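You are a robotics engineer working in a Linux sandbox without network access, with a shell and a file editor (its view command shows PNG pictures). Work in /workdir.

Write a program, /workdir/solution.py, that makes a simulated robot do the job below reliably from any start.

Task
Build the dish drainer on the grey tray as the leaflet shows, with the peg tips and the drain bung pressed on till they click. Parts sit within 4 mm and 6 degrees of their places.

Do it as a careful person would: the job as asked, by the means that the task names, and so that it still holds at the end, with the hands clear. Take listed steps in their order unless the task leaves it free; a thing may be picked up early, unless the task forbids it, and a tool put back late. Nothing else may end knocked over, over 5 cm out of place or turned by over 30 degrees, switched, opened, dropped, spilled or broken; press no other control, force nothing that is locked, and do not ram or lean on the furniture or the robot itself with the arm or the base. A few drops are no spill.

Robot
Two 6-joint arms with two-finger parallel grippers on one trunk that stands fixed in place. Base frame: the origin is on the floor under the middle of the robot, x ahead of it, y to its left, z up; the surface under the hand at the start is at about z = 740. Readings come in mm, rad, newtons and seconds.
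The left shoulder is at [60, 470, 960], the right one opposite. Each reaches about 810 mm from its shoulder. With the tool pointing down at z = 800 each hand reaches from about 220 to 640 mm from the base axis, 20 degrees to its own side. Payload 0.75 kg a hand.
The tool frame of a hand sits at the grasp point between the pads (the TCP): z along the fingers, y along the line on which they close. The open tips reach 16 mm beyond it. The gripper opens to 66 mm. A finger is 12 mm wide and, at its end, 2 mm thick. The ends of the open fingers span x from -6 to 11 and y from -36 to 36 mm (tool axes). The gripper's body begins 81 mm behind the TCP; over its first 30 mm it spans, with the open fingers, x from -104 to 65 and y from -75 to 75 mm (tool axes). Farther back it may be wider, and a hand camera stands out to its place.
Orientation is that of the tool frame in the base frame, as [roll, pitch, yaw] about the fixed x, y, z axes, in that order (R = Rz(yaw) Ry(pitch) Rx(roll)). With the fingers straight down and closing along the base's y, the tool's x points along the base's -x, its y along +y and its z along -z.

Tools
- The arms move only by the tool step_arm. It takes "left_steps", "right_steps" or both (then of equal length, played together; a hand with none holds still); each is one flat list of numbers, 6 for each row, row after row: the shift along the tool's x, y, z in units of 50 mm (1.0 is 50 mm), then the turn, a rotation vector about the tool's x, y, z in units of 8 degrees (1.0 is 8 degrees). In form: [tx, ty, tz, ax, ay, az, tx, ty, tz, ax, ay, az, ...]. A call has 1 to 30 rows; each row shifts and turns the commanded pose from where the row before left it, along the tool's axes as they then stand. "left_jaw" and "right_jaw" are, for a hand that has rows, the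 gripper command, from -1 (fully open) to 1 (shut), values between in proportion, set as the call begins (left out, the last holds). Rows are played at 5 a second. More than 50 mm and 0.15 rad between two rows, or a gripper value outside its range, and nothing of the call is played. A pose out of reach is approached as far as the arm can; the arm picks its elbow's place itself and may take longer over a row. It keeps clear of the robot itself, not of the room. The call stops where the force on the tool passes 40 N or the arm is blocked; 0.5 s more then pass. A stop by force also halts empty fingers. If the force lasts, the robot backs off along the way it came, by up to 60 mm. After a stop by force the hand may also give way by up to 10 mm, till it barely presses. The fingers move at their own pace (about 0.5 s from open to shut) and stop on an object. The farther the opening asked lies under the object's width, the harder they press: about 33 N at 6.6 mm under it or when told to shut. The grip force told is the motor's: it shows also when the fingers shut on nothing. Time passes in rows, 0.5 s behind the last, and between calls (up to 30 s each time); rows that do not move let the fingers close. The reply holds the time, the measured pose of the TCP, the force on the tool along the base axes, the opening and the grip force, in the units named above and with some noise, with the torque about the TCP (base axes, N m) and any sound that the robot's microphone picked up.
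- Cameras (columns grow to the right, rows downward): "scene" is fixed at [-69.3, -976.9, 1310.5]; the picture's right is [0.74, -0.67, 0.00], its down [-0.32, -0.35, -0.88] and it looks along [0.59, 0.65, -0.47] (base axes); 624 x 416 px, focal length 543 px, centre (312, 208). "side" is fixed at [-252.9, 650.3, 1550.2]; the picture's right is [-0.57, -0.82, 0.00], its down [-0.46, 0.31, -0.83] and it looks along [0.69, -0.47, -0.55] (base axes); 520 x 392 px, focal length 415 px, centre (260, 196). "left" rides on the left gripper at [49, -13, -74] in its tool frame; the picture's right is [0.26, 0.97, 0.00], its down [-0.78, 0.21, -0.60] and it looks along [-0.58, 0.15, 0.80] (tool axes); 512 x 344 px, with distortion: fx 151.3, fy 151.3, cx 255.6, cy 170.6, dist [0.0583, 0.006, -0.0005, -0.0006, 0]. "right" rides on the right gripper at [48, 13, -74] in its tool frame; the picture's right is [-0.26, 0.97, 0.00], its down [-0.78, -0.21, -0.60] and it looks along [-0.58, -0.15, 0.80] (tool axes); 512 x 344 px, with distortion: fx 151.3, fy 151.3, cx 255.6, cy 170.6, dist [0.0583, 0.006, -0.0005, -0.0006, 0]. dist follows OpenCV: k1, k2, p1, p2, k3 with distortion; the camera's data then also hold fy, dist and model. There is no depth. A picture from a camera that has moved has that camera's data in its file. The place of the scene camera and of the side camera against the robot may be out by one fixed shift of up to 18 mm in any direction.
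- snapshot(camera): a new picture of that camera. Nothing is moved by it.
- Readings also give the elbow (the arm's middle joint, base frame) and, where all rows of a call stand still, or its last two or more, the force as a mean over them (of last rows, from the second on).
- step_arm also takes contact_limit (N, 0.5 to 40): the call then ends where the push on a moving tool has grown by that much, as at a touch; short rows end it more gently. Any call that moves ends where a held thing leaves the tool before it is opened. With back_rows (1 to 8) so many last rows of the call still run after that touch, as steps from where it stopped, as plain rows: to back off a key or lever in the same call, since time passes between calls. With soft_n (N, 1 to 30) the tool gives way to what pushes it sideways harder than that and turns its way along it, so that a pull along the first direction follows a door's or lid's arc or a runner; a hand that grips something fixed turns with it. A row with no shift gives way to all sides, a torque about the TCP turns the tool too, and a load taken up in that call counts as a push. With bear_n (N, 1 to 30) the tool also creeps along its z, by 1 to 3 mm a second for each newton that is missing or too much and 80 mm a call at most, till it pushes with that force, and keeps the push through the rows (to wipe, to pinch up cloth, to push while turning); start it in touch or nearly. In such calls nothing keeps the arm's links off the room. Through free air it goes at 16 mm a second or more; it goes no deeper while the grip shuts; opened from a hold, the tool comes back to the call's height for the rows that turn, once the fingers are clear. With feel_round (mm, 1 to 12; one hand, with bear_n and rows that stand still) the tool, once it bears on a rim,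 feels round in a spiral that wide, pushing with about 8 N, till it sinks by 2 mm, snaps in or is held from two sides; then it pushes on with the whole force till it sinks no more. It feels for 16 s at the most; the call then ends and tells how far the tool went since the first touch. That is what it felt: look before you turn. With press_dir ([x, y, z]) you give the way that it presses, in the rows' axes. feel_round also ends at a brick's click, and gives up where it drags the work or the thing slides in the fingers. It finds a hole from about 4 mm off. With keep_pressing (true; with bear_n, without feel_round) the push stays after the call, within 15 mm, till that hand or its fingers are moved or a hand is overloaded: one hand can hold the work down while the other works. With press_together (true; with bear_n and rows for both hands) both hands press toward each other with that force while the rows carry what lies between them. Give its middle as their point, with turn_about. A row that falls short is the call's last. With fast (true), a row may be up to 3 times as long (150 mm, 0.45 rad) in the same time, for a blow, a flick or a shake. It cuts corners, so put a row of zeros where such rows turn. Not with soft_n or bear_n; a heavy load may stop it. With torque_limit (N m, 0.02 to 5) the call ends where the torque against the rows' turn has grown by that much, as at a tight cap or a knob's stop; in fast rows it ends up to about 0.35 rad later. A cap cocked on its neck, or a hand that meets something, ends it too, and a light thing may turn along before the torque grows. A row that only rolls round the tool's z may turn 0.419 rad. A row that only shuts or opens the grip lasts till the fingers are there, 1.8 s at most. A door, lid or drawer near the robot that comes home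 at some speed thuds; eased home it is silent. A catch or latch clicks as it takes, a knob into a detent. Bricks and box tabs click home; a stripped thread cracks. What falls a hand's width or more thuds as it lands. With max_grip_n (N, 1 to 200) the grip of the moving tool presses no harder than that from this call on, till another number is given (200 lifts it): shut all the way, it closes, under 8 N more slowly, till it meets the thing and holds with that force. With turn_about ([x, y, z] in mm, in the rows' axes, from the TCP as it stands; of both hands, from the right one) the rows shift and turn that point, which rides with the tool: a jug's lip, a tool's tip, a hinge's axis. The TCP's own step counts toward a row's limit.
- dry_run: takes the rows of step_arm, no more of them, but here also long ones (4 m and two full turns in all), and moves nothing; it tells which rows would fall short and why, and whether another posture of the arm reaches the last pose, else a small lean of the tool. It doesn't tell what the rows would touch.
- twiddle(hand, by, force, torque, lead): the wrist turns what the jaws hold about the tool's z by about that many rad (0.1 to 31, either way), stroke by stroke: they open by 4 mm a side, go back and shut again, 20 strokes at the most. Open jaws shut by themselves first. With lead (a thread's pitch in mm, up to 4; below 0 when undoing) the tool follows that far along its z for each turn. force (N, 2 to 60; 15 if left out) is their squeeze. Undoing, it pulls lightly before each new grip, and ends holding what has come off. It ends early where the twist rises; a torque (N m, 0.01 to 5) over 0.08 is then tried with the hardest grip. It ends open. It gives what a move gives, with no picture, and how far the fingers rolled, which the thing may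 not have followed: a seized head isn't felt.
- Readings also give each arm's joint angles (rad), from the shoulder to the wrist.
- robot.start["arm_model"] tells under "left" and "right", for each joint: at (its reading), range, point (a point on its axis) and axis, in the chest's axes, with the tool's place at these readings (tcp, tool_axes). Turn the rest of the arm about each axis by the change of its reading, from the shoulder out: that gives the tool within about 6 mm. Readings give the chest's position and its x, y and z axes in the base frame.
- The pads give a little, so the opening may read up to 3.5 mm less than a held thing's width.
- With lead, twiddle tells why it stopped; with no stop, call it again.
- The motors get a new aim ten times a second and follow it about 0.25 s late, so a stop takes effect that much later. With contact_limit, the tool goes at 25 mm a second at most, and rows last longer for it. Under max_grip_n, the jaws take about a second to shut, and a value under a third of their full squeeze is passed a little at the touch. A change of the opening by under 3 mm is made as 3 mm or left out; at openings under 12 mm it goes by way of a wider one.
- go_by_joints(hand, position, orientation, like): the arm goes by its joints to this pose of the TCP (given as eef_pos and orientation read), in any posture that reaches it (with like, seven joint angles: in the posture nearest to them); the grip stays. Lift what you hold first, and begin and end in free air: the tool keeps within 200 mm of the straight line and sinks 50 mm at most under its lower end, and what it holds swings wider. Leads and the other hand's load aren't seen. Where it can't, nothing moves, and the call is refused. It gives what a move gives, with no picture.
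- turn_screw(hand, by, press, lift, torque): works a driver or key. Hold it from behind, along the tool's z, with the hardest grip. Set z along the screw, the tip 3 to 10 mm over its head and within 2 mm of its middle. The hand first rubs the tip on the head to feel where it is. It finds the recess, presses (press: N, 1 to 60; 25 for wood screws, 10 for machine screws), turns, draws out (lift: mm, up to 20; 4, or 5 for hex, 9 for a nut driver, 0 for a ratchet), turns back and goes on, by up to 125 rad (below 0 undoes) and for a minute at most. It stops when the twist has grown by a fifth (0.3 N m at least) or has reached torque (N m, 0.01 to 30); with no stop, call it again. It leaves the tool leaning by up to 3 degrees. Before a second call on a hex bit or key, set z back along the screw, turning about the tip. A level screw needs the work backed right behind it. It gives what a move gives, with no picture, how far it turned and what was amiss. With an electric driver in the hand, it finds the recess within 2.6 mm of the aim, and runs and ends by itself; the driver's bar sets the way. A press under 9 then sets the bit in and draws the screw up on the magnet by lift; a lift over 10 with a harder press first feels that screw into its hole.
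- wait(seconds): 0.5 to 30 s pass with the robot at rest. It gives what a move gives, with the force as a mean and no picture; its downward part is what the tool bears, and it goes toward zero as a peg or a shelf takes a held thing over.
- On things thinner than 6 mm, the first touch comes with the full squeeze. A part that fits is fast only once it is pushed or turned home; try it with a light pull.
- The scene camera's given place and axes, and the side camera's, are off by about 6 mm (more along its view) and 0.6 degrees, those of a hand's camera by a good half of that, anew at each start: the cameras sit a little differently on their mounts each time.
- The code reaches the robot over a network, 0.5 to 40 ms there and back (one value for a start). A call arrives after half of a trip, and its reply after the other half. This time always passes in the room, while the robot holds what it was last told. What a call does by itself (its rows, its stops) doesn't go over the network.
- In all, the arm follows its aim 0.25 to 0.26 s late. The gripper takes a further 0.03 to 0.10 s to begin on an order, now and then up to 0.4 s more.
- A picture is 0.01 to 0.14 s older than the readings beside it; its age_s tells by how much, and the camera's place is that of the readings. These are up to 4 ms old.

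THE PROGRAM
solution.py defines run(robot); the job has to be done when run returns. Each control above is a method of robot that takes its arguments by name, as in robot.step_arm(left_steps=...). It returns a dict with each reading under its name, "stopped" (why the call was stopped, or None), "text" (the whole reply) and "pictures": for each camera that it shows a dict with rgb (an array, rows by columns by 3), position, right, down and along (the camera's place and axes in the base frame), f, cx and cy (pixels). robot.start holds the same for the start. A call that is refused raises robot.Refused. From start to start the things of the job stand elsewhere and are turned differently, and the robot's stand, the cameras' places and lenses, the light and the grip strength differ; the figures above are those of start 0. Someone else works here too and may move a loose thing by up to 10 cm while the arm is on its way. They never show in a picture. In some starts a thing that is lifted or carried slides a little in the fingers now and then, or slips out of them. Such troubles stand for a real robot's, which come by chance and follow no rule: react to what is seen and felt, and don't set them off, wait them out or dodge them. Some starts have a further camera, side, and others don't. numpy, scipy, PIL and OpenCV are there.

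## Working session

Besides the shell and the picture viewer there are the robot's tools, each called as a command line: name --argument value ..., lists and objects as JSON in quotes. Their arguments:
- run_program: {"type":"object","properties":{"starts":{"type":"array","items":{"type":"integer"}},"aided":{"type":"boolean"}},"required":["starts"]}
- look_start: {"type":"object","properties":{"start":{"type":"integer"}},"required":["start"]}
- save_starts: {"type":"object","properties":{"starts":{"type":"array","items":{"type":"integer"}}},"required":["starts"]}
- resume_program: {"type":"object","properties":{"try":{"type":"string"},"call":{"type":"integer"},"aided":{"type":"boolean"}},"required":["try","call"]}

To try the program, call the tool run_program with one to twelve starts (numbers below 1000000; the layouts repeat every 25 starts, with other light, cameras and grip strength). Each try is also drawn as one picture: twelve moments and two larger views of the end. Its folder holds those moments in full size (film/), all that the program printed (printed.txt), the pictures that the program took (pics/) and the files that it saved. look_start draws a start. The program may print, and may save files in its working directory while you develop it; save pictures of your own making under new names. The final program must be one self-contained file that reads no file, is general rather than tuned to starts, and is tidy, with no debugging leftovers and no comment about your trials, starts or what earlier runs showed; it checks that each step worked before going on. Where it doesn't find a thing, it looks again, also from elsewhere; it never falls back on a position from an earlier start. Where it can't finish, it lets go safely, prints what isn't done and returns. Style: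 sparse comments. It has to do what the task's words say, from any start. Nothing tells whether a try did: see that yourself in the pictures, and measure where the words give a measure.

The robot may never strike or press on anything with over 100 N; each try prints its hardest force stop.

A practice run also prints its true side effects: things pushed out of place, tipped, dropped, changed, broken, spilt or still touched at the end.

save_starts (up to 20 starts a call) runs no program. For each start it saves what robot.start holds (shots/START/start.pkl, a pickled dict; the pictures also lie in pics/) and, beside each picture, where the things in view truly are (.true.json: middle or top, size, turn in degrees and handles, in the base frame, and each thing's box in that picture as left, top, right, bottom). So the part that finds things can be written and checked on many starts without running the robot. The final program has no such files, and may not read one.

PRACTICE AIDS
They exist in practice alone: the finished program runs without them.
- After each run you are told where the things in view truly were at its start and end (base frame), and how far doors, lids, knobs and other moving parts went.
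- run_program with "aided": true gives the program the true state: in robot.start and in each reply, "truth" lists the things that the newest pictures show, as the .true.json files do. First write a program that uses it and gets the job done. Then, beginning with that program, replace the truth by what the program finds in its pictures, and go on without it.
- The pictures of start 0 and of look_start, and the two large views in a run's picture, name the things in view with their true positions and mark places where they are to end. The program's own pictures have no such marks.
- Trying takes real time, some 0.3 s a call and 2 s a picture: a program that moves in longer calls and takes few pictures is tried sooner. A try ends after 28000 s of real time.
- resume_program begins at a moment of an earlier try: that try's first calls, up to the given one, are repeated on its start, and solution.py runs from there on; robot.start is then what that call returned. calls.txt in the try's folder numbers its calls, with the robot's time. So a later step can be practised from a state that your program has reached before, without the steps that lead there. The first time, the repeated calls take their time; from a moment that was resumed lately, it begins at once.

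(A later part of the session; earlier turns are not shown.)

```bash
cd /workdir; cat dev/src/k_job.py
```

```text
FLOOR = 5.0
FEELERS = np.array([(0, 0), (0, 0)] + [(np.cos(k * FULL / 6), np.sin(k * FULL / 6)) for k in (0, 3, 1, 4, 5, 2)])
DEPTHS = np.array([2.5, 5.5, 9, 14, 20, 28, 38, 48, 58])
TRIES = 10


class Fitting:
    """Lowers what an arm holds into a seat, which it enters by the given travel."""

    def __init__(self, world, arm, seat, travel):
        self.world, self.arm, self.thing, self.seat, self.travel, self.clicks = world, arm, arm.held, seat, travel, world.clicks
        self.snaps, self.viewer = self.thing.kind in SNAPPING and travel > 0, None
        self.turn = inv(seat()) @ world.offers(arm, self.thing, seat(), travel + 12, [present_grip(arm)])[1][0] @ self.thing.local

    def tool(self, height, aside=(0, 0), lean=(0, 0, 0)):
        """The tool's pose that has the thing's foot so far over its seat."""
        T = pose((*aside, height)) @ self.seat() @ self.turn
        T = spin(lean, T[:3, 3]) @ T @ inv(self.thing.local)
        if strain(self.arm, T) >= NEVER and self.miss()[2] > self.travel:
            raise Setback(f'the {self.thing.kind} is held badly')
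        return T

    def miss(self):
        return self.thing.T[:3, 3] - self.seat()[:3, 3]

    def engaged(self):
        """If the thing has got far enough into the seat."""
        return self.miss()[2] < (0.86 * self.travel if self.snaps else 0.3 * min(self.travel or 20, 20))

    def watch(self):
        self.thing.loosen(CREEP / 4)
        self.world.watch(self.arm, *[self.world.tray] * (self.travel > 0), self.thing)
        if self.viewer:
            self.world.look(self.viewer, self.world.tray, self.thing)

    def jostled(self):
        """Enters in the map that a touch may have shifted the thing and what it touched."""
        self.thing.loosen(CREEP)
        self.world.tray.loosen([0.5, 0.5, 0, 0, 0, 0.003])
        for peg in self.world.parts('peg') if self.thing.kind == 'tip' else ():
            peg.loosen([0, 0, 0, 0.015, 0.015, 0])

    def hover(self, aside, lean=(0, 0, 0)):
        """Comes to rest just over the seat's mouth."""
        self.arm.settle(self.tool(self.travel + 5, aside, lean), EZ * 6)
        self.watch()
        for _ in range(4):
            self.arm.settle(self.tool(self.travel + 2.5 + 6 * norm(lean), aside, lean), EZ * 6)
            if norm(self.miss()[:2] - aside) < (0.45 if self.travel else 3):
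                break
        self.world.trace('near', aside, self.miss(), quality([self.thing]))

    def sink(self, depths, aside, lean=(0, 0, 0), slack=2.2):
        """Goes down by steps till the thing stays behind."""
        for height in self.travel - depths:
            if height < self.miss()[2] - 0.5:
                self.world.checked(self.arm, self.arm.advance(self.tool(height, aside, lean)))
                self.world.trace('down', height, self.miss(), self.arm.force, self.arm.width)
                if self.miss()[2] > height + slack:
                    break

    def hook(self, number):
        """Dips the edge of a leaning foot into the hole, draws it against the hole's wall and rights it there."""
        arm, travel, scene, hand = self.arm, self.travel, self.world.scene(self.arm), hand_solid(self.arm.grip.opening)
        ways = about(2, np.arange(8) * FULL / 8)[:, :3, 0]
        tools = [spin(np.cross(EZ, way) * 10 * DEG, self.seat()[:3, 3] + EZ * travel) @ self.tool(travel) for way in ways]
        costs = np.array([strain(arm, T) + crowding(scene.gap(hand, T) - 4) for T in tools])
        way = ways[np.argmin(costs + min(number, 2) * self.world.random.random(8))]
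        lean, short = np.cross(EZ, way) * 10 * DEG, -2.3 * way[:2]
        self.world.glide(arm, self.tool(travel + 11, short, lean))
        self.hover(short, lean)
        self.sink(np.array([0.5, 2, 3.5]), short, lean, 1.2)
        touch, mouth, shares = self.miss()[2], self.thing.T[:3, 3], np.r_[np.linspace(0, 1, 8), 1]
        for poses, drags in (([self.tool(touch - 1.5 * s, short * (1 - s), lean) for s in shares], shares),
                             ([self.tool(touch - 1.5 - 4 * s, (0, 0), lean * (1 - s)) for s in shares], 1 - shares ** 2)):
            self.world.checked(arm, arm.bear_along(poses, np.outer(drags[1:], 2.4 * way) - 1.5 * EZ, mouth))
        arm.turning = np.sign(arm.links.solve(self.tool(travel - 8)) - arm.links.solve(self.tool(travel - 4)))

    def lower(self):
        """Tries gently, and a little aside each time, till the thing is in."""
        world, travel = self.world, self.travel
        world.come_over(self.arm, self.tool(travel + 12))
        world.travel(self.arm, self.tool(travel + 12))
        self.thing.loosen(CREEP)
        if self.snaps or self.thing.kind == 'hoop':
            self.viewer = world.call_viewer(self.arm)
        self.watch()
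        if self.snaps:
            self.arm.anchor(self.tool(travel + 8))
            world.jaws(self.arm, 0)
            self.thing.loosen([0.5, 0.2, 1, 0.01, 0.02, 0.01])
        bearing = np.arctan2(*(self.arm.camera.T - self.thing.T)[1::-1, 3]) + 0.5 * self.arm.misses
        asides = (1.6 + 1.1 * (self.arm.misses % 2)) * FEELERS[:None if travel else 2] @ about(2, bearing)[:2, :2].T
        self.arm.misses += 1
        for number, aside in enumerate(asides):
            if self.thing.kind == 'peg':
                self.hook(number)
                aside = (0, 0)
            else:
                self.hover(aside)
            self.sink(np.r_[DEPTHS[DEPTHS < travel - 2], travel + 0.5], aside)
            self.jostled()
            if self.engaged():
                return
            if self.miss()[2] < travel - 4:
                world.glide(self.arm, self.tool(travel + 6), 5)
        raise Setback(f'the {self.thing.kind} did not go in')

    def push(self, most):
        """Presses straight down, harder and harder; tells if the thing clicked."""
        world, arm, T, drift = self.world, self.arm, self.tool(0), np.zeros(3)
        for force in range(6, most + 1, 4):
            if world.clicks == self.clicks and arm.T[2, 3] > T[2, 3] - 6:
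                reply = arm.advance(pose(-drift) @ raised(T, arm.T[2, 3] - T[2, 3] - 1), arm.push_for(-EZ * force, self.thing.T[:3, 3]))
                drift += (arm.T - T)[:3, 3] * [0.6, 0.6, 0]
                world.trace('push', force, arm.T[:3, 3] - T[:3, 3], arm.force, arm.width, reply['text'])
        arm.anchor(raised(T, arm.T[2, 3] - T[2, 3]))
        self.jostled()
        return world.clicks > self.clicks

    def regrip(self):
        """Takes the thing anew after it slid in the fingers; only if it stands on its seat and cannot fall."""
        world, arm, thing = self.world, self.arm, self.thing
        thing.loosen([1, 0.2, 3, 0.01, 0.05, 0.01])
        self.watch()
        world.trace('stuck', self.miss(), thing.T[:3, 2], quality([thing]))
        if not self.engaged() or norm(self.miss()[:2]) > 2 or thing.T[2, 2] < np.cos(6 * DEG) or world.amiss(thing, 0.6):
            return False
        T = raised(self.seat(), self.miss()[2]) @ self.turn @ arm.grip.T
        world.release(arm)
        arm.settle(T, EZ * 4)
        world.jaws(arm, 0)
        world.take_up(arm, thing, arm.grip)
        return True

    def press(self):
        if not (self.push(26) or self.regrip() and self.push(34)):
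            self.world.glide(self.arm, self.tool(self.travel + 12), 5)
            raise Setback(f'the {self.thing.kind} did not click')


class Builder(Mover):
    """The steps of the leaflet."""

    def trace(self, *words):
        pass

    def list_steps(self):
        """Each step has a kind of part, its seat on the tray, how far it goes in, and the steps that it rests on."""
        def steps(kind, seats, travel, on=()):
            seats = sorted(seats, key=lambda T: -norm(carry(self.tray.T, T[:3, 3]) - self.right.links.shoulder))
            return [SimpleNamespace(kind=kind, seat=T, travel=travel, on=list(on), part=None, tries=0) for T in seats]

        rails = steps('hoop rail', [pose((D.hx, y, FLOOR)) for y in (D.hy0, D.hy1)], 17)
        peg_rail = steps('peg rail', [pose((0, D.py, FLOOR))], 17)
        hoops = steps('hoop', [pose((D.hx + x, -28, FLOOR), EZ * np.pi / 2) for x in range(-85, 86, 34)], 22, rails)
        pegs = steps('peg', [pose((x, D.py, FLOOR)) for x in (-85, 0, 85)], 24, peg_rail)
        tips = [steps('tip', [raised(peg.seat, 106.5)], 11.5, [peg])[0] for peg in pegs]
        bung = steps('bung', [pose((D.boss_x, D.boss_y, FLOOR))], 8.3)
        cup = steps('cup', [pose((D.ring_x, D.ring_y, FLOOR))], 13)
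        return rails + peg_rail + hoops + pegs + tips + bung + cup + steps('strainer', [raised(cup[0].seat, 4)], 68, cup)

    def seat(self, step):
        """Where a step's part has to go, by where the parts under it really sit."""
        T = self.tray.T @ step.seat
        moves = [under.part.T @ inv(self.tray.T @ under.seat @ nearest_turn(under.part, self.tray.T @ under.seat)) for under in step.on]
        if step.kind == 'hoop':
            feet = [carry(move, carry(self.tray.T, np.array([step.seat[0, 3], under.seat[1, 3], 25])))
                    for move, under in zip(moves, step.on)]
            across = unit((feet[0] - feet[1]) * [1, 1, 0])
            return from_axes(np.r_[np.mean(feet, 0)[:2], T[2, 3]], across * np.sign(across @ T[:3, 0]),
                             np.cross(EZ, across) * np.sign(across @ T[:3, 0]), EZ)
        mouth = T[:3, 3] + EZ * step.travel
        return pose(carry(moves[0], mouth) - mouth) @ T if moves else T

    def sits(self, step, part):
        """If the part is in its place."""
        T = self.seat(step) @ nearest_turn(part, self.seat(step))
        shift = middle(part) - carry(T, part.shape.middle)
        axes = [2] if len(TURNS[part.kind]) > 2 else [0, 2]
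        return norm(shift) < 4 and all(part.T[:3, i] @ T[:3, i] > np.cos(6 * DEG) for i in axes)

    def pin(self, step, part):
        """Enters in the map that the part is in the step's seat, with the play that it has there."""
        T, parent = self.seat(step), step.on[0].part if len(step.on) == 1 else self.tray
        local = inv(parent.T) @ T @ nearest_turn(part, T)
        tilt = 0.002 if 'rail' in part.kind else 0.025 if part.kind in ('hoop', 'peg') else 0.012
        part.attach(parent, local, [0.3, 0.3, 0.8 if part.kind in SNAPPING else 0.2, tilt, tilt, 0.003], local[:3, 3])

    def watch(self, arm, *unsure):
        """Looks, and gives up the attempt if something is not where the map has it."""
        self.look(arm, *unsure)
        for thing in unsure:
            thing.lost = thing.parent not in self.arms and self.amiss(thing, 0.55)
        for thing in self.sought() + [t for t in unsure if t.lost]:
            raise Setback(f'the {thing.kind} is not where it was')

    def sought(self):
        """The lost things, the biggest first; low ones wait till the hands are empty, since a load blocks the view."""
        lost = [t for t in self.things if t.lost and t not in self.missing]
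        busy = any(arm.held for arm in self.arms)
        return sorted((t for t in lost if not (busy and t.kind in SNAPPING)), key=lambda t: -t.shape.size)

    def come_over(self, arm, T, opening=None):
        """Stops well above a pose, to see that the way down is free."""
        self.make_room(arm, T[:3, 3])
        if norm(arm.T[:3, 3] - T[:3, 3]) > 70:
            above = arm.links.tool(arm.nearest(raised(T, 55)))
            if strain(arm, above) < NEVER and self.scene(arm).gap(loaded(arm, opening or arm.width), above) > 8:
                self.travel(arm, above, opening)
                self.watch(arm, *filter(None, [arm.held]))

    def close_on(self, arm, thing, grip, relative):
        """Brings the open hand from close by to its pose relative to the thing, and shuts it."""
        for _ in range(2):
            self.watch(arm, thing)
            shift, _ = offset(arm.T, thing.T @ relative @ BACK)
            if norm(shift) < 4:
                break
            self.glide(arm, thing.T @ relative @ BACK)
        self.glide(arm, thing.T @ relative @ pose(-EZ * 12))
        self.look(arm, thing)
        arm.settle(thing.T @ relative, -arm.T[:3, 2] * 10)
        if norm(offset(arm.T, thing.T @ relative)[0]) > 1.5:
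            arm.settle(thing.T @ relative, -arm.T[:3, 2] * 6)
        arm.anchor(thing.T @ relative)
        self.jaws(arm, 0, SQUEEZE.get(thing.kind, 200))
        if not 0.4 * grip.width < arm.width < grip.width + 4:
            self.jaws(arm, grip.opening)
            thing.lost, thing.level = thing.parent not in self.arms, 1
            raise Setback(f'the grip missed the {thing.kind}')

    def fetch(self, thing, plan):
        arm, relative = plan.arm, inv(thing.T) @ plan.tool
        self.come_over(arm, thing.T @ relative @ BACK, plan.grip.opening)
        self.travel(arm, thing.T @ relative @ BACK, plan.grip.opening)
        thing.loosen([1, 1, 0.5, 0.005, 0.005, 0.01])
        self.close_on(arm, thing, plan.grip, relative)
        T, under = arm.T, self.family([self.tray]) if self.over_tray(middle(thing)) else []
        self.take_up(arm, thing, plan.grip)
        self.glide(arm, raised(T, 32), 8)
        self.look(arm, thing)
        if any(t.lost for t in under):
            self.glide(arm, T, 5)
            self.release(arm)
            raise Setback(f'the {thing.kind} is caught')

    def hand_over(self, thing, plan):
        giver, taker, passing = plan.arm, plan.passing.taker, plan.passing
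        relative = nearest_turn(thing, giver.T @ inv(plan.grip.T)).T @ plan.grip.T @ inv(passing.giving) @ passing.taking
        self.make_room(giver, passing.giving[:3, 3])
        self.travel(giver, passing.giving)
        thing.loosen(CREEP)
        self.look(giver, thing)
        if self.whim and thing.kind == 'hoop' and self.call_viewer(giver):
            self.look(taker, thing)
        self.travel(taker, thing.T @ relative @ BACK, passing.grip.opening)
        giver.anchor()
        self.close_on(taker, thing, passing.grip, relative)
        self.jaws(giver, plan.grip.opening)
        giver.held = None
        self.take_up(taker, thing, passing.grip)
        self.glide(giver, giver.T @ BACK)
        self.look(taker, thing)
        self.park(giver)

    def release(self, arm):
        self.jaws(arm, arm.grip.opening)
        self.let_go(arm)

    def lay_down(self, arm, T):
        thing = arm.held
        Fitting(self, arm, lambda: T, 0).lower()
        self.release(arm)
        self.glide(arm, arm.T @ BACK)
        self.watch(arm, thing)

    def unload(self, arm):
        """Lays what the hand holds on a free spot of the mat, turned as it is."""
        thing, body = arm.held, loaded(arm, arm.grip.opening)
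        spots, room = self.spots(thing)
        self.back_off(arm)
        for spot in spots[np.argsort(norm(spots - middle(thing)) - 10 * room.clip(max=30))[:40]]:
            T = pose(spot - middle(thing)) @ arm.T
            T = raised(T, spot[2] + 3 - (carry(T, body.probes[:, :3])[:, 2] - body.probes[:, 3]).min())
            if max(strain(arm, T), strain(arm, raised(T, 40))) < NEVER and self.scene(arm).gap(body, T) > 2:
                self.make_room(arm, spot)
                self.travel(arm, raised(T, 40))
                self.glide(arm, T, 6)
                self.release(arm)
                thing.lost = True
                return self.glide(arm, raised(arm.T, 40))
        raise Setback(f'no room to lay the {thing.kind} down')

    def fit_in(self, arm, thing, step):
        fitting = Fitting(self, arm, lambda: self.seat(step), step.travel)
        fitting.lower()
        if fitting.snaps:
            fitting.press()
            self.clicked.add(thing)
        else:
            before = quality([thing])
            self.look(arm, self.tray, thing)
            self.trace('seated', step.kind, thing.T[:3, 3] - self.seat(step)[:3, 3], before, quality([thing]), self.sits(step, thing))
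            if self.amiss(thing, 0.55 * before) or not self.sits(step, thing):
                self.glide(arm, raised(arm.T, step.travel + 12), 5)
                raise Setback(f'the {thing.kind} gave way in the fingers')
        self.release(arm)
        self.pin(step, thing)
        self.tray.loosen([0.5, 0.5, 0, 0, 0, 0.003])
        self.glide(arm, arm.T @ BACK)
        self.look(arm, self.tray)
        self.trace('released', step.kind, thing.T[:3, 3] - self.seat(step)[:3, 3], quality([thing]), thing.shown, thing in self.clicked)
        if thing not in self.clicked and (self.amiss(thing, 0.55) or not self.sits(step, thing)):
            self.recheck(step, thing)

    def recheck(self, step, part):
        """Looks from two more sides if a part is in its seat; if not, it is lost."""
        part.lost = True
        views = self.views_of(middle(part), 45 + 0.45 * part.shape.size, 2, self.tray)
        self.pin(step, part)
        results = []
        for view in views:
            self.refit(view, part, [1, 1, 1, 0.04, 0.04, 0.01])
            results.append(copy.copy(part))
        part.lost = quality(results) < 0.5 or not self.sits(step, part)
        self.trace('rechecked', step.kind, part.T[:3, 3] - self.seat(step)[:3, 3], quality(results), len(views))

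    def free(self, kind):
        return [t for t in self.parts(kind) if not t.lost and all(t is not step.part for step in self.steps)]

    def attempt(self, step):
        """Gets a part to the step's seat, by as many stages as it takes."""
        for arm in self.arms:
            if arm.held and arm.held.kind != step.kind:
                self.unload(arm)
        for _ in range(6):
            free = [arm.held for arm in self.arms if arm.held] or sorted(self.free(step.kind), key=lambda t: (
                not self.sits(step, t), t.parent is self.holder, self.failures.get(t, 0), t.T[1, 3]))
            thing, plan = next(((t, plan) for t in free for plan in [self.plan(t, self.seat(step), step.travel + 12)] if plan), (None, None))
            if plan is None:
                self.missing -= set(self.parts(step.kind))
                for t in free:
                    if t.parent in self.arms:
                        self.unload(t.parent)
                    t.lost = True
                raise Setback(f'no {step.kind} can be brought there')
            self.failures[thing] = self.failures.get(thing, 0) + 1
            self.trace('plan', step.kind, plan)
            if plan.arm.held is not thing:
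                self.fetch(thing, plan)
            if hasattr(plan, 'passing'):
                self.hand_over(thing, plan)
            elif hasattr(plan, 'stop'):
                self.lay_down(plan.arm, plan.stop)
            else:
                return self.fit_in(plan.arm, thing, step)

    def recover(self):
        """Finds what was lost. Less is asked of a thing that shows poorly in this light."""
        for thing in self.sought():
            before = middle(thing)
            if not self.locate(thing):
                self.missing.add(thing)
            if thing.lost or norm(middle(thing) - before) < 3:
                thing.level = max(0.85 * thing.level, 0.6)

    def review(self):
        """Notes which steps are done, and returns those that are not."""
        for step in self.steps:
            if step.part and (step.part.lost or step.part.parent in [self.mat, *self.arms]):
                step.part = None
            for part in self.free(step.kind) if not step.part and all(under.part for under in step.on) else ():
                if part.parent not in self.arms and self.sits(step, part) and (part in self.clicked or step.kind not in SNAPPING):
                    step.part = part
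                    if part.parent is self.mat:
                        self.pin(step, part)
        return [step for step in self.steps if not step.part]

    def inspect(self):
        """Looks the drainer over once more; a part that does not show in its place is sought."""
        results = {step.part: [] for step in self.steps}

        def look():
            self.look(self.right, self.tray)
            for part in results:
                results[part].append(copy.copy(part))

        point = middle(self.tray) + EZ * 60
        bearing = np.arctan2(*(point - self.right.links.shoulder)[1::-1]) / DEG
        self.tour(self.right, [hand_pose(point, bearing + turn, 22, bearing + turn) @ pose((-28, 0, -150)) for turn in (-40, 0, 40)], look)
        self.trace('inspected', [round(quality(shots), 2) for shots in results.values()])
        for step in self.steps:
            shots = results[step.part]
            if step.part not in self.clicked and quality(shots) < 0.45 and sum(shot.shown for shot in shots) > 25:
                self.recheck(step, step.part)

    def build(self):
        """Does the steps in their order, each till it is done or has failed too often."""
        self.missing, self.clicked, self.failures, self.steps = set(), set(), {}, []
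        self.survey()
        self.recover()
        self.steps, inspected, shaken = self.list_steps(), False, False
        self.trace('surveyed')
        for _ in range(TRIES * len(self.steps)):
            try:
                for arm in self.arms if shaken else ():
                    self.back_off(arm)
                shaken = False
                self.recover()
                pending = self.review()
                if pending and pending[0].tries < TRIES:
                    self.whim, inspected = min(pending[0].tries, 3), False
                    pending[0].tries += 1
                    if self.tray.lost:
                        self.missing.discard(self.tray)
                    else:
                        self.attempt(pending[0])
                elif pending or inspected:
                    break
                else:
                    self.inspect()
                    inspected = True
            except (Setback, self.robot.Refused) as setback:
                self.trace('setback', str(setback))
                shaken = True

    def finish(self):
        """Frees the hands and takes them away."""
        for arm in self.arms:
            for action in (self.back_off, self.unload, self.unload, self.park, self.back_off, self.park):
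                if arm.held or action != self.unload:
                    with contextlib.suppress(Setback, self.robot.Refused):
                        action(arm)


def run(robot):
    builder = Builder(robot)
    builder.build()
    builder.finish()
    pending = builder.review()
    print('Not done: ' + ', '.join(step.kind for step in pending) if pending else 'The drainer is built.')
```

```bash
cd /workdir; cat dev/src/j_moves.py dev/src/f_arm.py
```

```text
SWEEPS = {'right': [((-176, -280, 240), 0, 0, 0), ((-86, -250, 210), 15, 15, 0), ((-86, -110, 230), 70, 25, 60),
                    ((-245, -200, 190), 30, 0, 0), ((-255, -400, 190), 0, 0, 0), ((-136, -380, 160), -80, 10, -60),
                    ((-250, -600, 190), -20, 0, 0), ((-46, -560, 190), 20, 15, 0), ((20, -700, 190), 0, 20, -10),
                    ((-190, -680, 160), 0, 15, -90)],
          'left': [((-176, 80, 250), 0, 0, 0), ((-96, 80, 230), -30, 25, -30), ((-226, 0, 210), -70, 10, -70),
                   ((-255, -60, 200), -10, 0, 0), ((-156, 170, 210), 50, 20, -20), ((-250, 130, 180), 0, 0, 0)]}
SQUEEZE = {'tip': 6, 'bung': 7, 'cup': 9}
SLIDE = [3, 0.3, 3, 0.02, 0.12, 0.02]
CREEP = np.array([0.1, 0.05, 0.1, 0.003, 0.015, 0.003])
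NUDGE = [3, 3, 0.3, 0.002, 0.002, 0.025]


class Setback(Exception):
    """A step did not work and is to be tried afresh."""


class Mover(Planner):
    """Single moves, looks and searches."""

    def checked(self, arm, reply):
        """Notices a lost load and a stopped move."""
        thing = arm.held
        if thing and arm.width < 0.4 * arm.grip.width:
            self.let_go(arm)
            thing.lost = True
            raise Setback(f'the {thing.kind} slipped out')
        if reply['stopped']:
            raise Setback('a move was stopped')

    def travel(self, arm, T, opening=None):
        for care in (1, 0.4, 0.1):
            path = self.route(arm, arm.links.solve(T), max(arm.width, opening or 0), care)
            if path:
                return self.checked(arm, arm.follow(path, opening))
        raise Setback('no clear way')

    def glide(self, arm, T, step=12):
        self.checked(arm, arm.follow(arm.line(arm.T, T, step)))

    def jaws(self, arm, opening, force=200):
        return arm.play(arm.aim[None], opening, max_grip_n=force)

    def park(self, arm):
        home = hand_pose((300, arm.links.shoulder[1], 1060))
        if norm(arm.T[:3, 3] - home[:3, 3]) > 60:
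            self.travel(arm, home, None if arm.held else OPEN)

    def make_room(self, arm, point):
        """Parks the other arm if it is near the point."""
        other = self.other(arm)
        if np.sign(other.links.shoulder[1]) * (other.T[1, 3] - point[1]) < 330:
            self.park(other)

    def take_up(self, arm, thing, grip):
        """Enters in the map that the shut fingers hold the thing."""
        ideal, pinch = inv(grip.T), EZ * grip.depth
        local = inv(arm.T) @ thing.T @ nearest_turn(thing, arm.T @ ideal).T
        slide = pinch - carry(ideal @ inv(local), pinch)
        thing.attach(arm, pose(slide * [1, 0, 1]) @ ideal, [1, 0.6, 1, 0.03, 0.04, 0.03], pinch)
        arm.held, arm.grip, arm.misses = thing, grip, 0
        self.handled.add(thing.kind)

    def let_go(self, arm):
        """Enters in the map that the held thing is loose again."""
        thing, arm.held = arm.held, None
        local, thing.shape = inv(self.mat.T) @ thing.T, SHAPES[thing.kind]
        thing.attach(self.mat, local, [1.5, 1.5, 1.5, 0.02, 0.02, 0.02], local[:3, 3])

    def refit(self, view, thing, sigma):
        """Fits a thing that may have shifted, with all on it: where it was, or farther off if that matches clearly better."""
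        things, before = self.family([thing]), self.save()
        self.fit(view, things)
        plain, fitted, results = quality(things), self.save(), [(t.match, t.shown) for t in things]
        if plain > 0.9 and thing.parent not in self.arms:
            return
        self.restore(before)
        thing.loosen(sigma)
        if not self.register(view, things, 1.15, max(plain + 0.07, 0.66), 1 + (plain < 0.8)):
            self.restore(fitted if plain > 0.55 else before)
            for t, result in zip(things, results):
                t.match, t.shown = result

    def amiss(self, thing, least, showing=0):
        """If enough of a thing and all on it should have shown in the last picture, and did not match."""
        things = self.family([thing])
        return sum(t.shown for t in things) >= showing and quality(things) < least

    def look(self, arm, *unsure):
        """Corrects the map by a new picture. Loose things that no longer match are sought nearby, or else noted as lost."""
        view = arm.snapshot()
        self.tray.loosen([0.15, 0.15, 0, 0, 0, 0.0007])
        for thing in self.things:
            thing.match = thing.shown = 0
            if thing.parent in self.arms and thing.kind in SQUEEZE:
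                thing.shape = squeezed(thing.kind, min(thing.parent.width / thing.parent.grip.width + 0.07, 1))
        known = [self.mat] + self.known(self.family(unsure))
        before = self.save()
        self.fit(view, known)
        odd = [t for t in known if t.parent is self.mat and self.amiss(t, 0.58, 14 + t.shape.size / 8)
               and norm(middle(t) - view.camera.T[:3, 3]) < 250 + t.shape.size / 2]
        if odd:
            self.restore(before)
            self.fit(view, [t for t in known if t not in self.family(odd)])
        for thing in odd + list(unsure):
            self.refit(view, thing, SLIDE if thing.parent in self.arms else NUDGE)
        for thing in odd:
            thing.lost = self.amiss(thing, 0.35 if thing is self.holder else 0.5)
        return view

    def visit(self, arm, T):
        """Goes to a pose for a look; tells if it could."""
        if strain(arm, T) < NEVER and self.scene(arm).gap(loaded(arm, OPEN), T) > 15:
            try:
                self.travel(arm, T, None if arm.held else OPEN)
                return True
            except Setback:
                self.back_off(arm)
        return False

    def call_viewer(self, arm):
        """Brings the other hand up to watch the arm's load, since one camera cannot tell well how far off a thing is."""
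        T = self.side_view(arm)
        return self.other(arm) if T is not None and self.visit(self.other(arm), T) else None

    def tour(self, arm, poses, look):
        """Goes to those poses that it can, and returns what look gives at each."""
        views = []
        for T in poses:
            T = arm.links.tool(arm.nearest(T))
            with contextlib.suppress(Setback):
                self.make_room(arm, T[:3, 3])
                if self.visit(arm, T):
                    views.append(look())
        return views

    def sweep(self, arm, scatter, look):
        """Pictures of the arm's side of the mat."""
        jitter = scatter * self.random.normal(size=(len(SWEEPS[arm.hand]), 3))
        return self.tour(arm, [hand_pose(carry(self.mat.T, np.add(place, (20 * x, 40 * y, 0))), yaw + 40 * turn, lean, toward)
                               for (place, yaw, lean, toward), (x, y, turn) in zip(SWEEPS[arm.hand], jitter)], look)

    def views_of(self, point, distance, count, *unsure):
        """Frozen views of a point from different sides, taken by the arm that is best placed."""
        arm = min(self.arms, key=lambda arm: norm(point - arm.links.shoulder) + 120 * bool(arm.held))
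        bearing = np.arctan2(*(point - arm.links.shoulder)[1::-1]) / DEG
        poses, scene, body = [], self.scene(), loaded(arm, OPEN)
        for turn in self.random.uniform(-15, 15) + np.array([0, -55, 55, -25, 25, -90, 90]):
            for lean, far in itertools.product((8, 25, 42), (0, 50, 100)):
                T = hand_pose(point, bearing + turn, lean, bearing + turn / 2) @ pose((-28, 0, -distance - far))
                if len(poses) < count and strain(arm, T) < 8 and scene.gap(body, T) > 20 and T[2, 3] > 800:
                    poses.append(T)
                    break
        return self.tour(arm, poses, lambda: self.freeze(self.look(arm, *unsure)))

    def confirm(self, thing, views):
        """Takes close pictures of where a lost thing seems to be, and tells if it is there."""
        point, thing.lost = middle(thing), True
        close = self.views_of(point, 45 + 0.45 * thing.shape.size, 2)
        views += close
        reach = 25 + 0.7 * thing.shape.size
        mosaic = Mosaic(close, point - reach, point + reach, cell_for(thing))
        thing.lost = not close or self.find(thing, mosaic, 1.05 if thing.kind in SNAPPING else 0.85) < 0.66
        return not thing.lost

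    def search_in(self, thing, views, low, high, mosaic=None):
        """Seeks a lost thing in the views; what is small or not plain is checked from close by."""
        for _ in range(3):
            fitness = self.find(thing, mosaic or Mosaic(views, low, high, cell_for(thing)))
            thing.lost, mosaic = fitness < 0.85 or thing.kind in SNAPPING, None
            if not thing.lost or fitness < 0.3 or self.confirm(thing, views):
                break
        return not thing.lost

    def locate(self, thing):
        """Finds a lost thing: near where it was, or else anywhere."""
        point, reach = np.r_[middle(thing)[:2], MAT_Z], 130 + 0.6 * thing.shape.size
        views = self.views_of(point, 130 + 0.2 * thing.shape.size, 3)
        if views and self.search_in(thing, views, point - reach, point + reach):
            return True
        for arm in self.arms:
            views += self.sweep(arm, 1, lambda: self.freeze(self.look(arm)))
        return self.search_in(thing, views, self.mat.T[:2, 3] + SEARCH_LOW, self.mat.T[:2, 3] + SEARCH_HIGH)

    def back_off(self, arm):
        """Gets a hand out of touch after a mishap."""
        arm.anchor()
        if self.scene(arm).gap(loaded(arm, arm.width), arm.T) < 12:
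            goal = raised(arm.T, 35) if arm.held else arm.T @ BACK
            arm.follow(arm.line(arm.T, arm.links.tool(arm.nearest(goal)), 10))
            arm.anchor()

    def survey(self):
        """Learns the errors of both arms and finds all parts."""
        self.find_bench()
        pictures = {}
        for arm in self.arms:
            arm.anchor()
        for arm in self.arms:
            pictures[arm] = self.sweep(arm, 0, arm.snapshot)
            self.find_mount(arm, pictures[arm])
            self.calibrate(arm, pictures[arm], [self.mat, self.holder])

        def views(things):
            return [view for arm in self.arms for view in self.calibrate(arm, pictures[arm], things)]

        low, high = self.mat.T[:2, 3] + SEARCH_LOW, self.mat.T[:2, 3] + SEARCH_HIGH
        frozen = views([self.mat, self.holder])
        self.tray = self.unseen('tray')
        if self.search_in(self.tray, frozen, low, high) or self.locate(self.tray):
            self.tray.loosen([2, 2, 0, 0, 0, 0.01])
            frozen = views(self.family([self.mat]))
        mosaic = Mosaic(list(frozen), low, high)
        for kind, count in LOOSE.items():
            for _ in range(count):
                self.search_in(self.unseen(kind), frozen, low, high, mosaic)

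    def unseen(self, kind):
        thing = Thing(self, kind, self.mat, pose((-120, -350, 0)), np.ones(6))
        thing.lost = True
        return thing


def cell_for(thing):
    return 4 if thing.kind in ('tray', 'holder') else 2.5
OFFSETS = np.array([15, 10, 10, 45, 25, 50]) * 1e-3
WANDER = 1.2e-3
SAG = np.array([0, 2.72, 1.45, 12, 10, 0]) * 1e-3
FRICTION, LOAD_FRICTION = np.array([2.7, 6.8, 8.8, 3.4, 5, 2.8]) * 1e-3, np.array([0, 1.58, 0, 0, 0, 0]) * 1e-3
GIVE = np.array([6, 4, 3.3, 23, 9, 60]) * 1e-3
OPEN = 66.0


def camera_pose(picture):
    return from_axes(picture['position'], picture['right'], picture['down'], picture['along'])


def eased(length, step):
    """Shares of a way for rows that start and end gently."""
    count = int(length / step) + 1 + (length > 0.5 * step) + (length > 2 * step)
    speed = np.minimum(np.minimum(np.arange(count), np.arange(count)[::-1]) + 1, 3)
    return np.cumsum(speed) / speed.sum()


class Arm:
    """An arm as a frame of the map, which holds what has to be added to the joint readings."""

    def __init__(self, world, hand):
        start = world.robot.start
        self.world, self.hand, self.links = world, hand, Links(start, hand)
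        self.states, self.errors = world.allot(12), np.zeros(12)
        world.reset(self.states, np.r_[OFFSETS, [WANDER] * 6])
        self.aim = self.reading = self.links.angles(start, hand)
        self.held, self.grip, self.misses, self.turning, self.trim = None, None, 0, np.zeros(6), np.zeros(6)
        picture = world.picture(hand)
        self.mount = inv(read_pose(start, hand)) @ camera_pose(picture)
        self.camera = Frame(world, self, self.mount, [3.5] * 3 + [0.008] * 3)
        self.lens = View(picture, self.camera)
        self.fingers = [Thing(world, kind, self, pose(), [0.1, 0.2, 0.1] + [0.001] * 3) for kind in ('finger+', 'finger-')]
        self.fingers[0].margin = self.fingers[1].margin = 1.5
        self.width = 0
        world.owners += [self, self.camera]
        self.read(start)

    @property
    def bias(self):
        return self.errors[:6] + self.errors[6:]

    def correct(self, change):
        self.errors = self.errors + change
        self.q = self.reading + self.bias
        self.T = self.links.tool(self.q)
        self.joint_twists = None

    def twists(self):
        if self.joint_twists is None:
            self.joint_twists = np.tile(self.links.twists(self.q), 2)
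        result = np.zeros((6, len(self.world.cov)))
        result[:, self.states] = self.joint_twists
        return result

    def turn_to(self, reading):
        """Takes new joint readings; the part of the errors that goes with the posture fades."""
        kept, cov, states = np.exp(-norm(reading - self.reading) / 0.6), self.world.cov, self.states[6:]
        cov[states, :] *= kept
        cov[:, states] *= kept
        cov[states, states] += WANDER ** 2 * (1 - kept ** 2)
        self.reading = reading
        self.correct(np.r_[np.zeros(6), self.errors[6:] * (kept - 1)])

    def read(self, reply):
        self.turn_to(self.links.angles(reply, self.hand))
        for finger, side in zip(self.fingers, (1, -1)):
            finger.local = pose(EY * side * (reply[self.hand + '_width'] - self.width) / 2) @ finger.local
        self.width = reply[self.hand + '_width']
        self.force = np.array(reply.get(self.hand + '_mean force', reply[self.hand + '_ft_force']))

    def snapshot(self):
        picture = self.world.picture(self.hand)
        self.turn_to(self.links.refine(self.reading, camera_pose(picture) @ inv(self.mount)))
        view = View(picture, self.camera)
        view.reading, view.fingers, view.blockers = self.reading, self.fingers, self.world.other(self).parts(2.5)
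        return view

    def parts(self, margin=0):
        return hand_parts(self.width, self.T, margin) + [placed('forearm', self.links.chain(self.q)[2], margin)]

    def aim_for(self, q, turning):
        """The joint command that brings the arm to q against its sag and its friction."""
        load = self.links.weight_torques(q)
        return q - self.bias - SAG * load + (FRICTION + LOAD_FRICTION * np.abs(load)) * np.tanh(turning / 7e-4)

    def push_for(self, force, at):
        """What to add to the joint command for the arm to press with that force at that point."""
        return GIVE * (self.links.twists(self.q).T @ np.r_[force, np.cross(at, force)]) * 1e-3

    def jump(self, aim):
        """Sets the joint command outright, for short moves that have to be exact."""
        T = self.links.tool(aim)
        try:
            reply = self.world.call('go_by_joints', hand=self.hand, position=T[:3, 3].tolist(),
                                    orientation=Rotation.from_matrix(T[:3, :3]).as_euler('xyz').tolist(),
                                    like=np.insert(aim * self.links.signs, 2, 0).tolist())
        except self.world.robot.Refused:
            return self.play(np.linspace(self.aim, aim, 4)[[1, 2, 3, 3]])
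        self.aim = aim
        return reply

    def anchor(self, T=None):
        """Makes the command known again, and lets the arm rest where it is, or at a pose close to that."""
        self.jump(self.aim_for(self.q if T is None else self.links.solve(T), np.zeros(6)))

    def settle(self, T, back):
        """Comes to a pose from a little way back, so that every joint ends turning one known way, and learns the miss."""
        q = self.links.solve(T)
        ahead = q - self.links.solve(pose(back) @ T)
        self.turning = np.where(ahead < 0, -1.0, 1.0)
        self.jump(self.aim_for(q - self.turning * np.maximum(np.abs(ahead), 0.003), -self.turning))
        self.advance(T)
        self.trim = np.clip(self.trim + q - self.q, -0.015, 0.015)

    def advance(self, T, extra=0):
        """Goes on the way it settled."""
        return self.jump(self.aim_for(self.links.solve(T), self.turning) + self.trim + extra)

    def bear_along(self, poses, forces, at):
        """Goes on from a touch through the poses, pressing at a point with a force for each."""
        aims, path = [], self.links.solve(np.array(poses))
        for last, q, force in zip(path, path[1:], forces):
            self.turning = np.where(np.abs(q - last) > 1e-3, np.sign(q - last), self.turning)
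            aims.append(self.aim_for(q, self.turning) + self.trim + self.push_for(force, at))
        return self.play(np.array(aims))

    def play(self, aims, opening=None, **options):
        """Sends joint commands as rows; a stop ends it."""
        if opening is not None:
            options[self.hand + '_jaw'] = float(np.clip(1 - 2 * opening / OPEN, -1, 1))
        aims = np.vstack([np.linspace(a, b, int(self.span(a, b) / 42) + 2)[1:] for a, b in zip([self.aim, *aims], aims)])
        for first in range(0, len(aims), 30):
            poses = self.links.tool(np.vstack([self.aim, aims[first:first + 30]]))
            steps = inv(poses[:-1]) @ poses[1:]
            rows = np.hstack([steps[:, :3, 3] / 50, rotvec(steps) / (8 * DEG)]).round(6)
            reply = self.world.call('step_arm', **{self.hand + '_steps': rows.ravel().tolist()}, **options)
            self.aim = aims[first:first + 30][-1]
            if reply['stopped']:
                break
        return reply

    def follow(self, path, opening=None, rest=1, **options):
        """Goes through true joint angles, one row each."""
        aims, last, turning, self.trim = [], self.q, np.zeros(6), np.zeros(6)
        for q in path:
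            turning = q - last if (q != last).any() else turning
            aims.append(self.aim_for(q, turning))
            last = q
        return self.play(np.array(aims + aims[-1:] * rest), opening, **options)

    def nearest(self, T):
        """Joint angles for the pose, or for one near it that is within easy reach."""
        way = T[:3, 3] - T[:3, 2] * self.links.palm - self.links.shoulder
        q = self.links.solve(pose(-unit(way) * max(norm(way) - 585, 0)) @ T)
        return np.clip(q, self.links.low + 0.11, self.links.high - 0.11)

    def span(self, start, end):
        """How far the tool goes between two postures; a turn counts as its arc at 300 mm."""
        poses = self.links.tool(np.linspace(start, end, 13))
        steps = inv(poses[:-1]) @ poses[1:]
        return 12 * max(norm(steps[:, :3, 3]).max(), 300 * norm(rotvec(steps)).max())

    def swing(self, start, end, step=34):
        """Joint angles on the straight way between two postures."""
        return list(start + (end - start) * eased(max(self.span(start, end), 150 * np.abs(end - start).max()), step)[:, None])

    def line(self, start, end, step=20):
        """Joint angles on the straight way between two tool poses."""
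        shift, turn = offset(start, end)
        shares = eased(max(norm(shift), 300 * norm(turn)), step)
        return list(self.links.solve(np.array([blend(start, end, share) for share in shares])))
```

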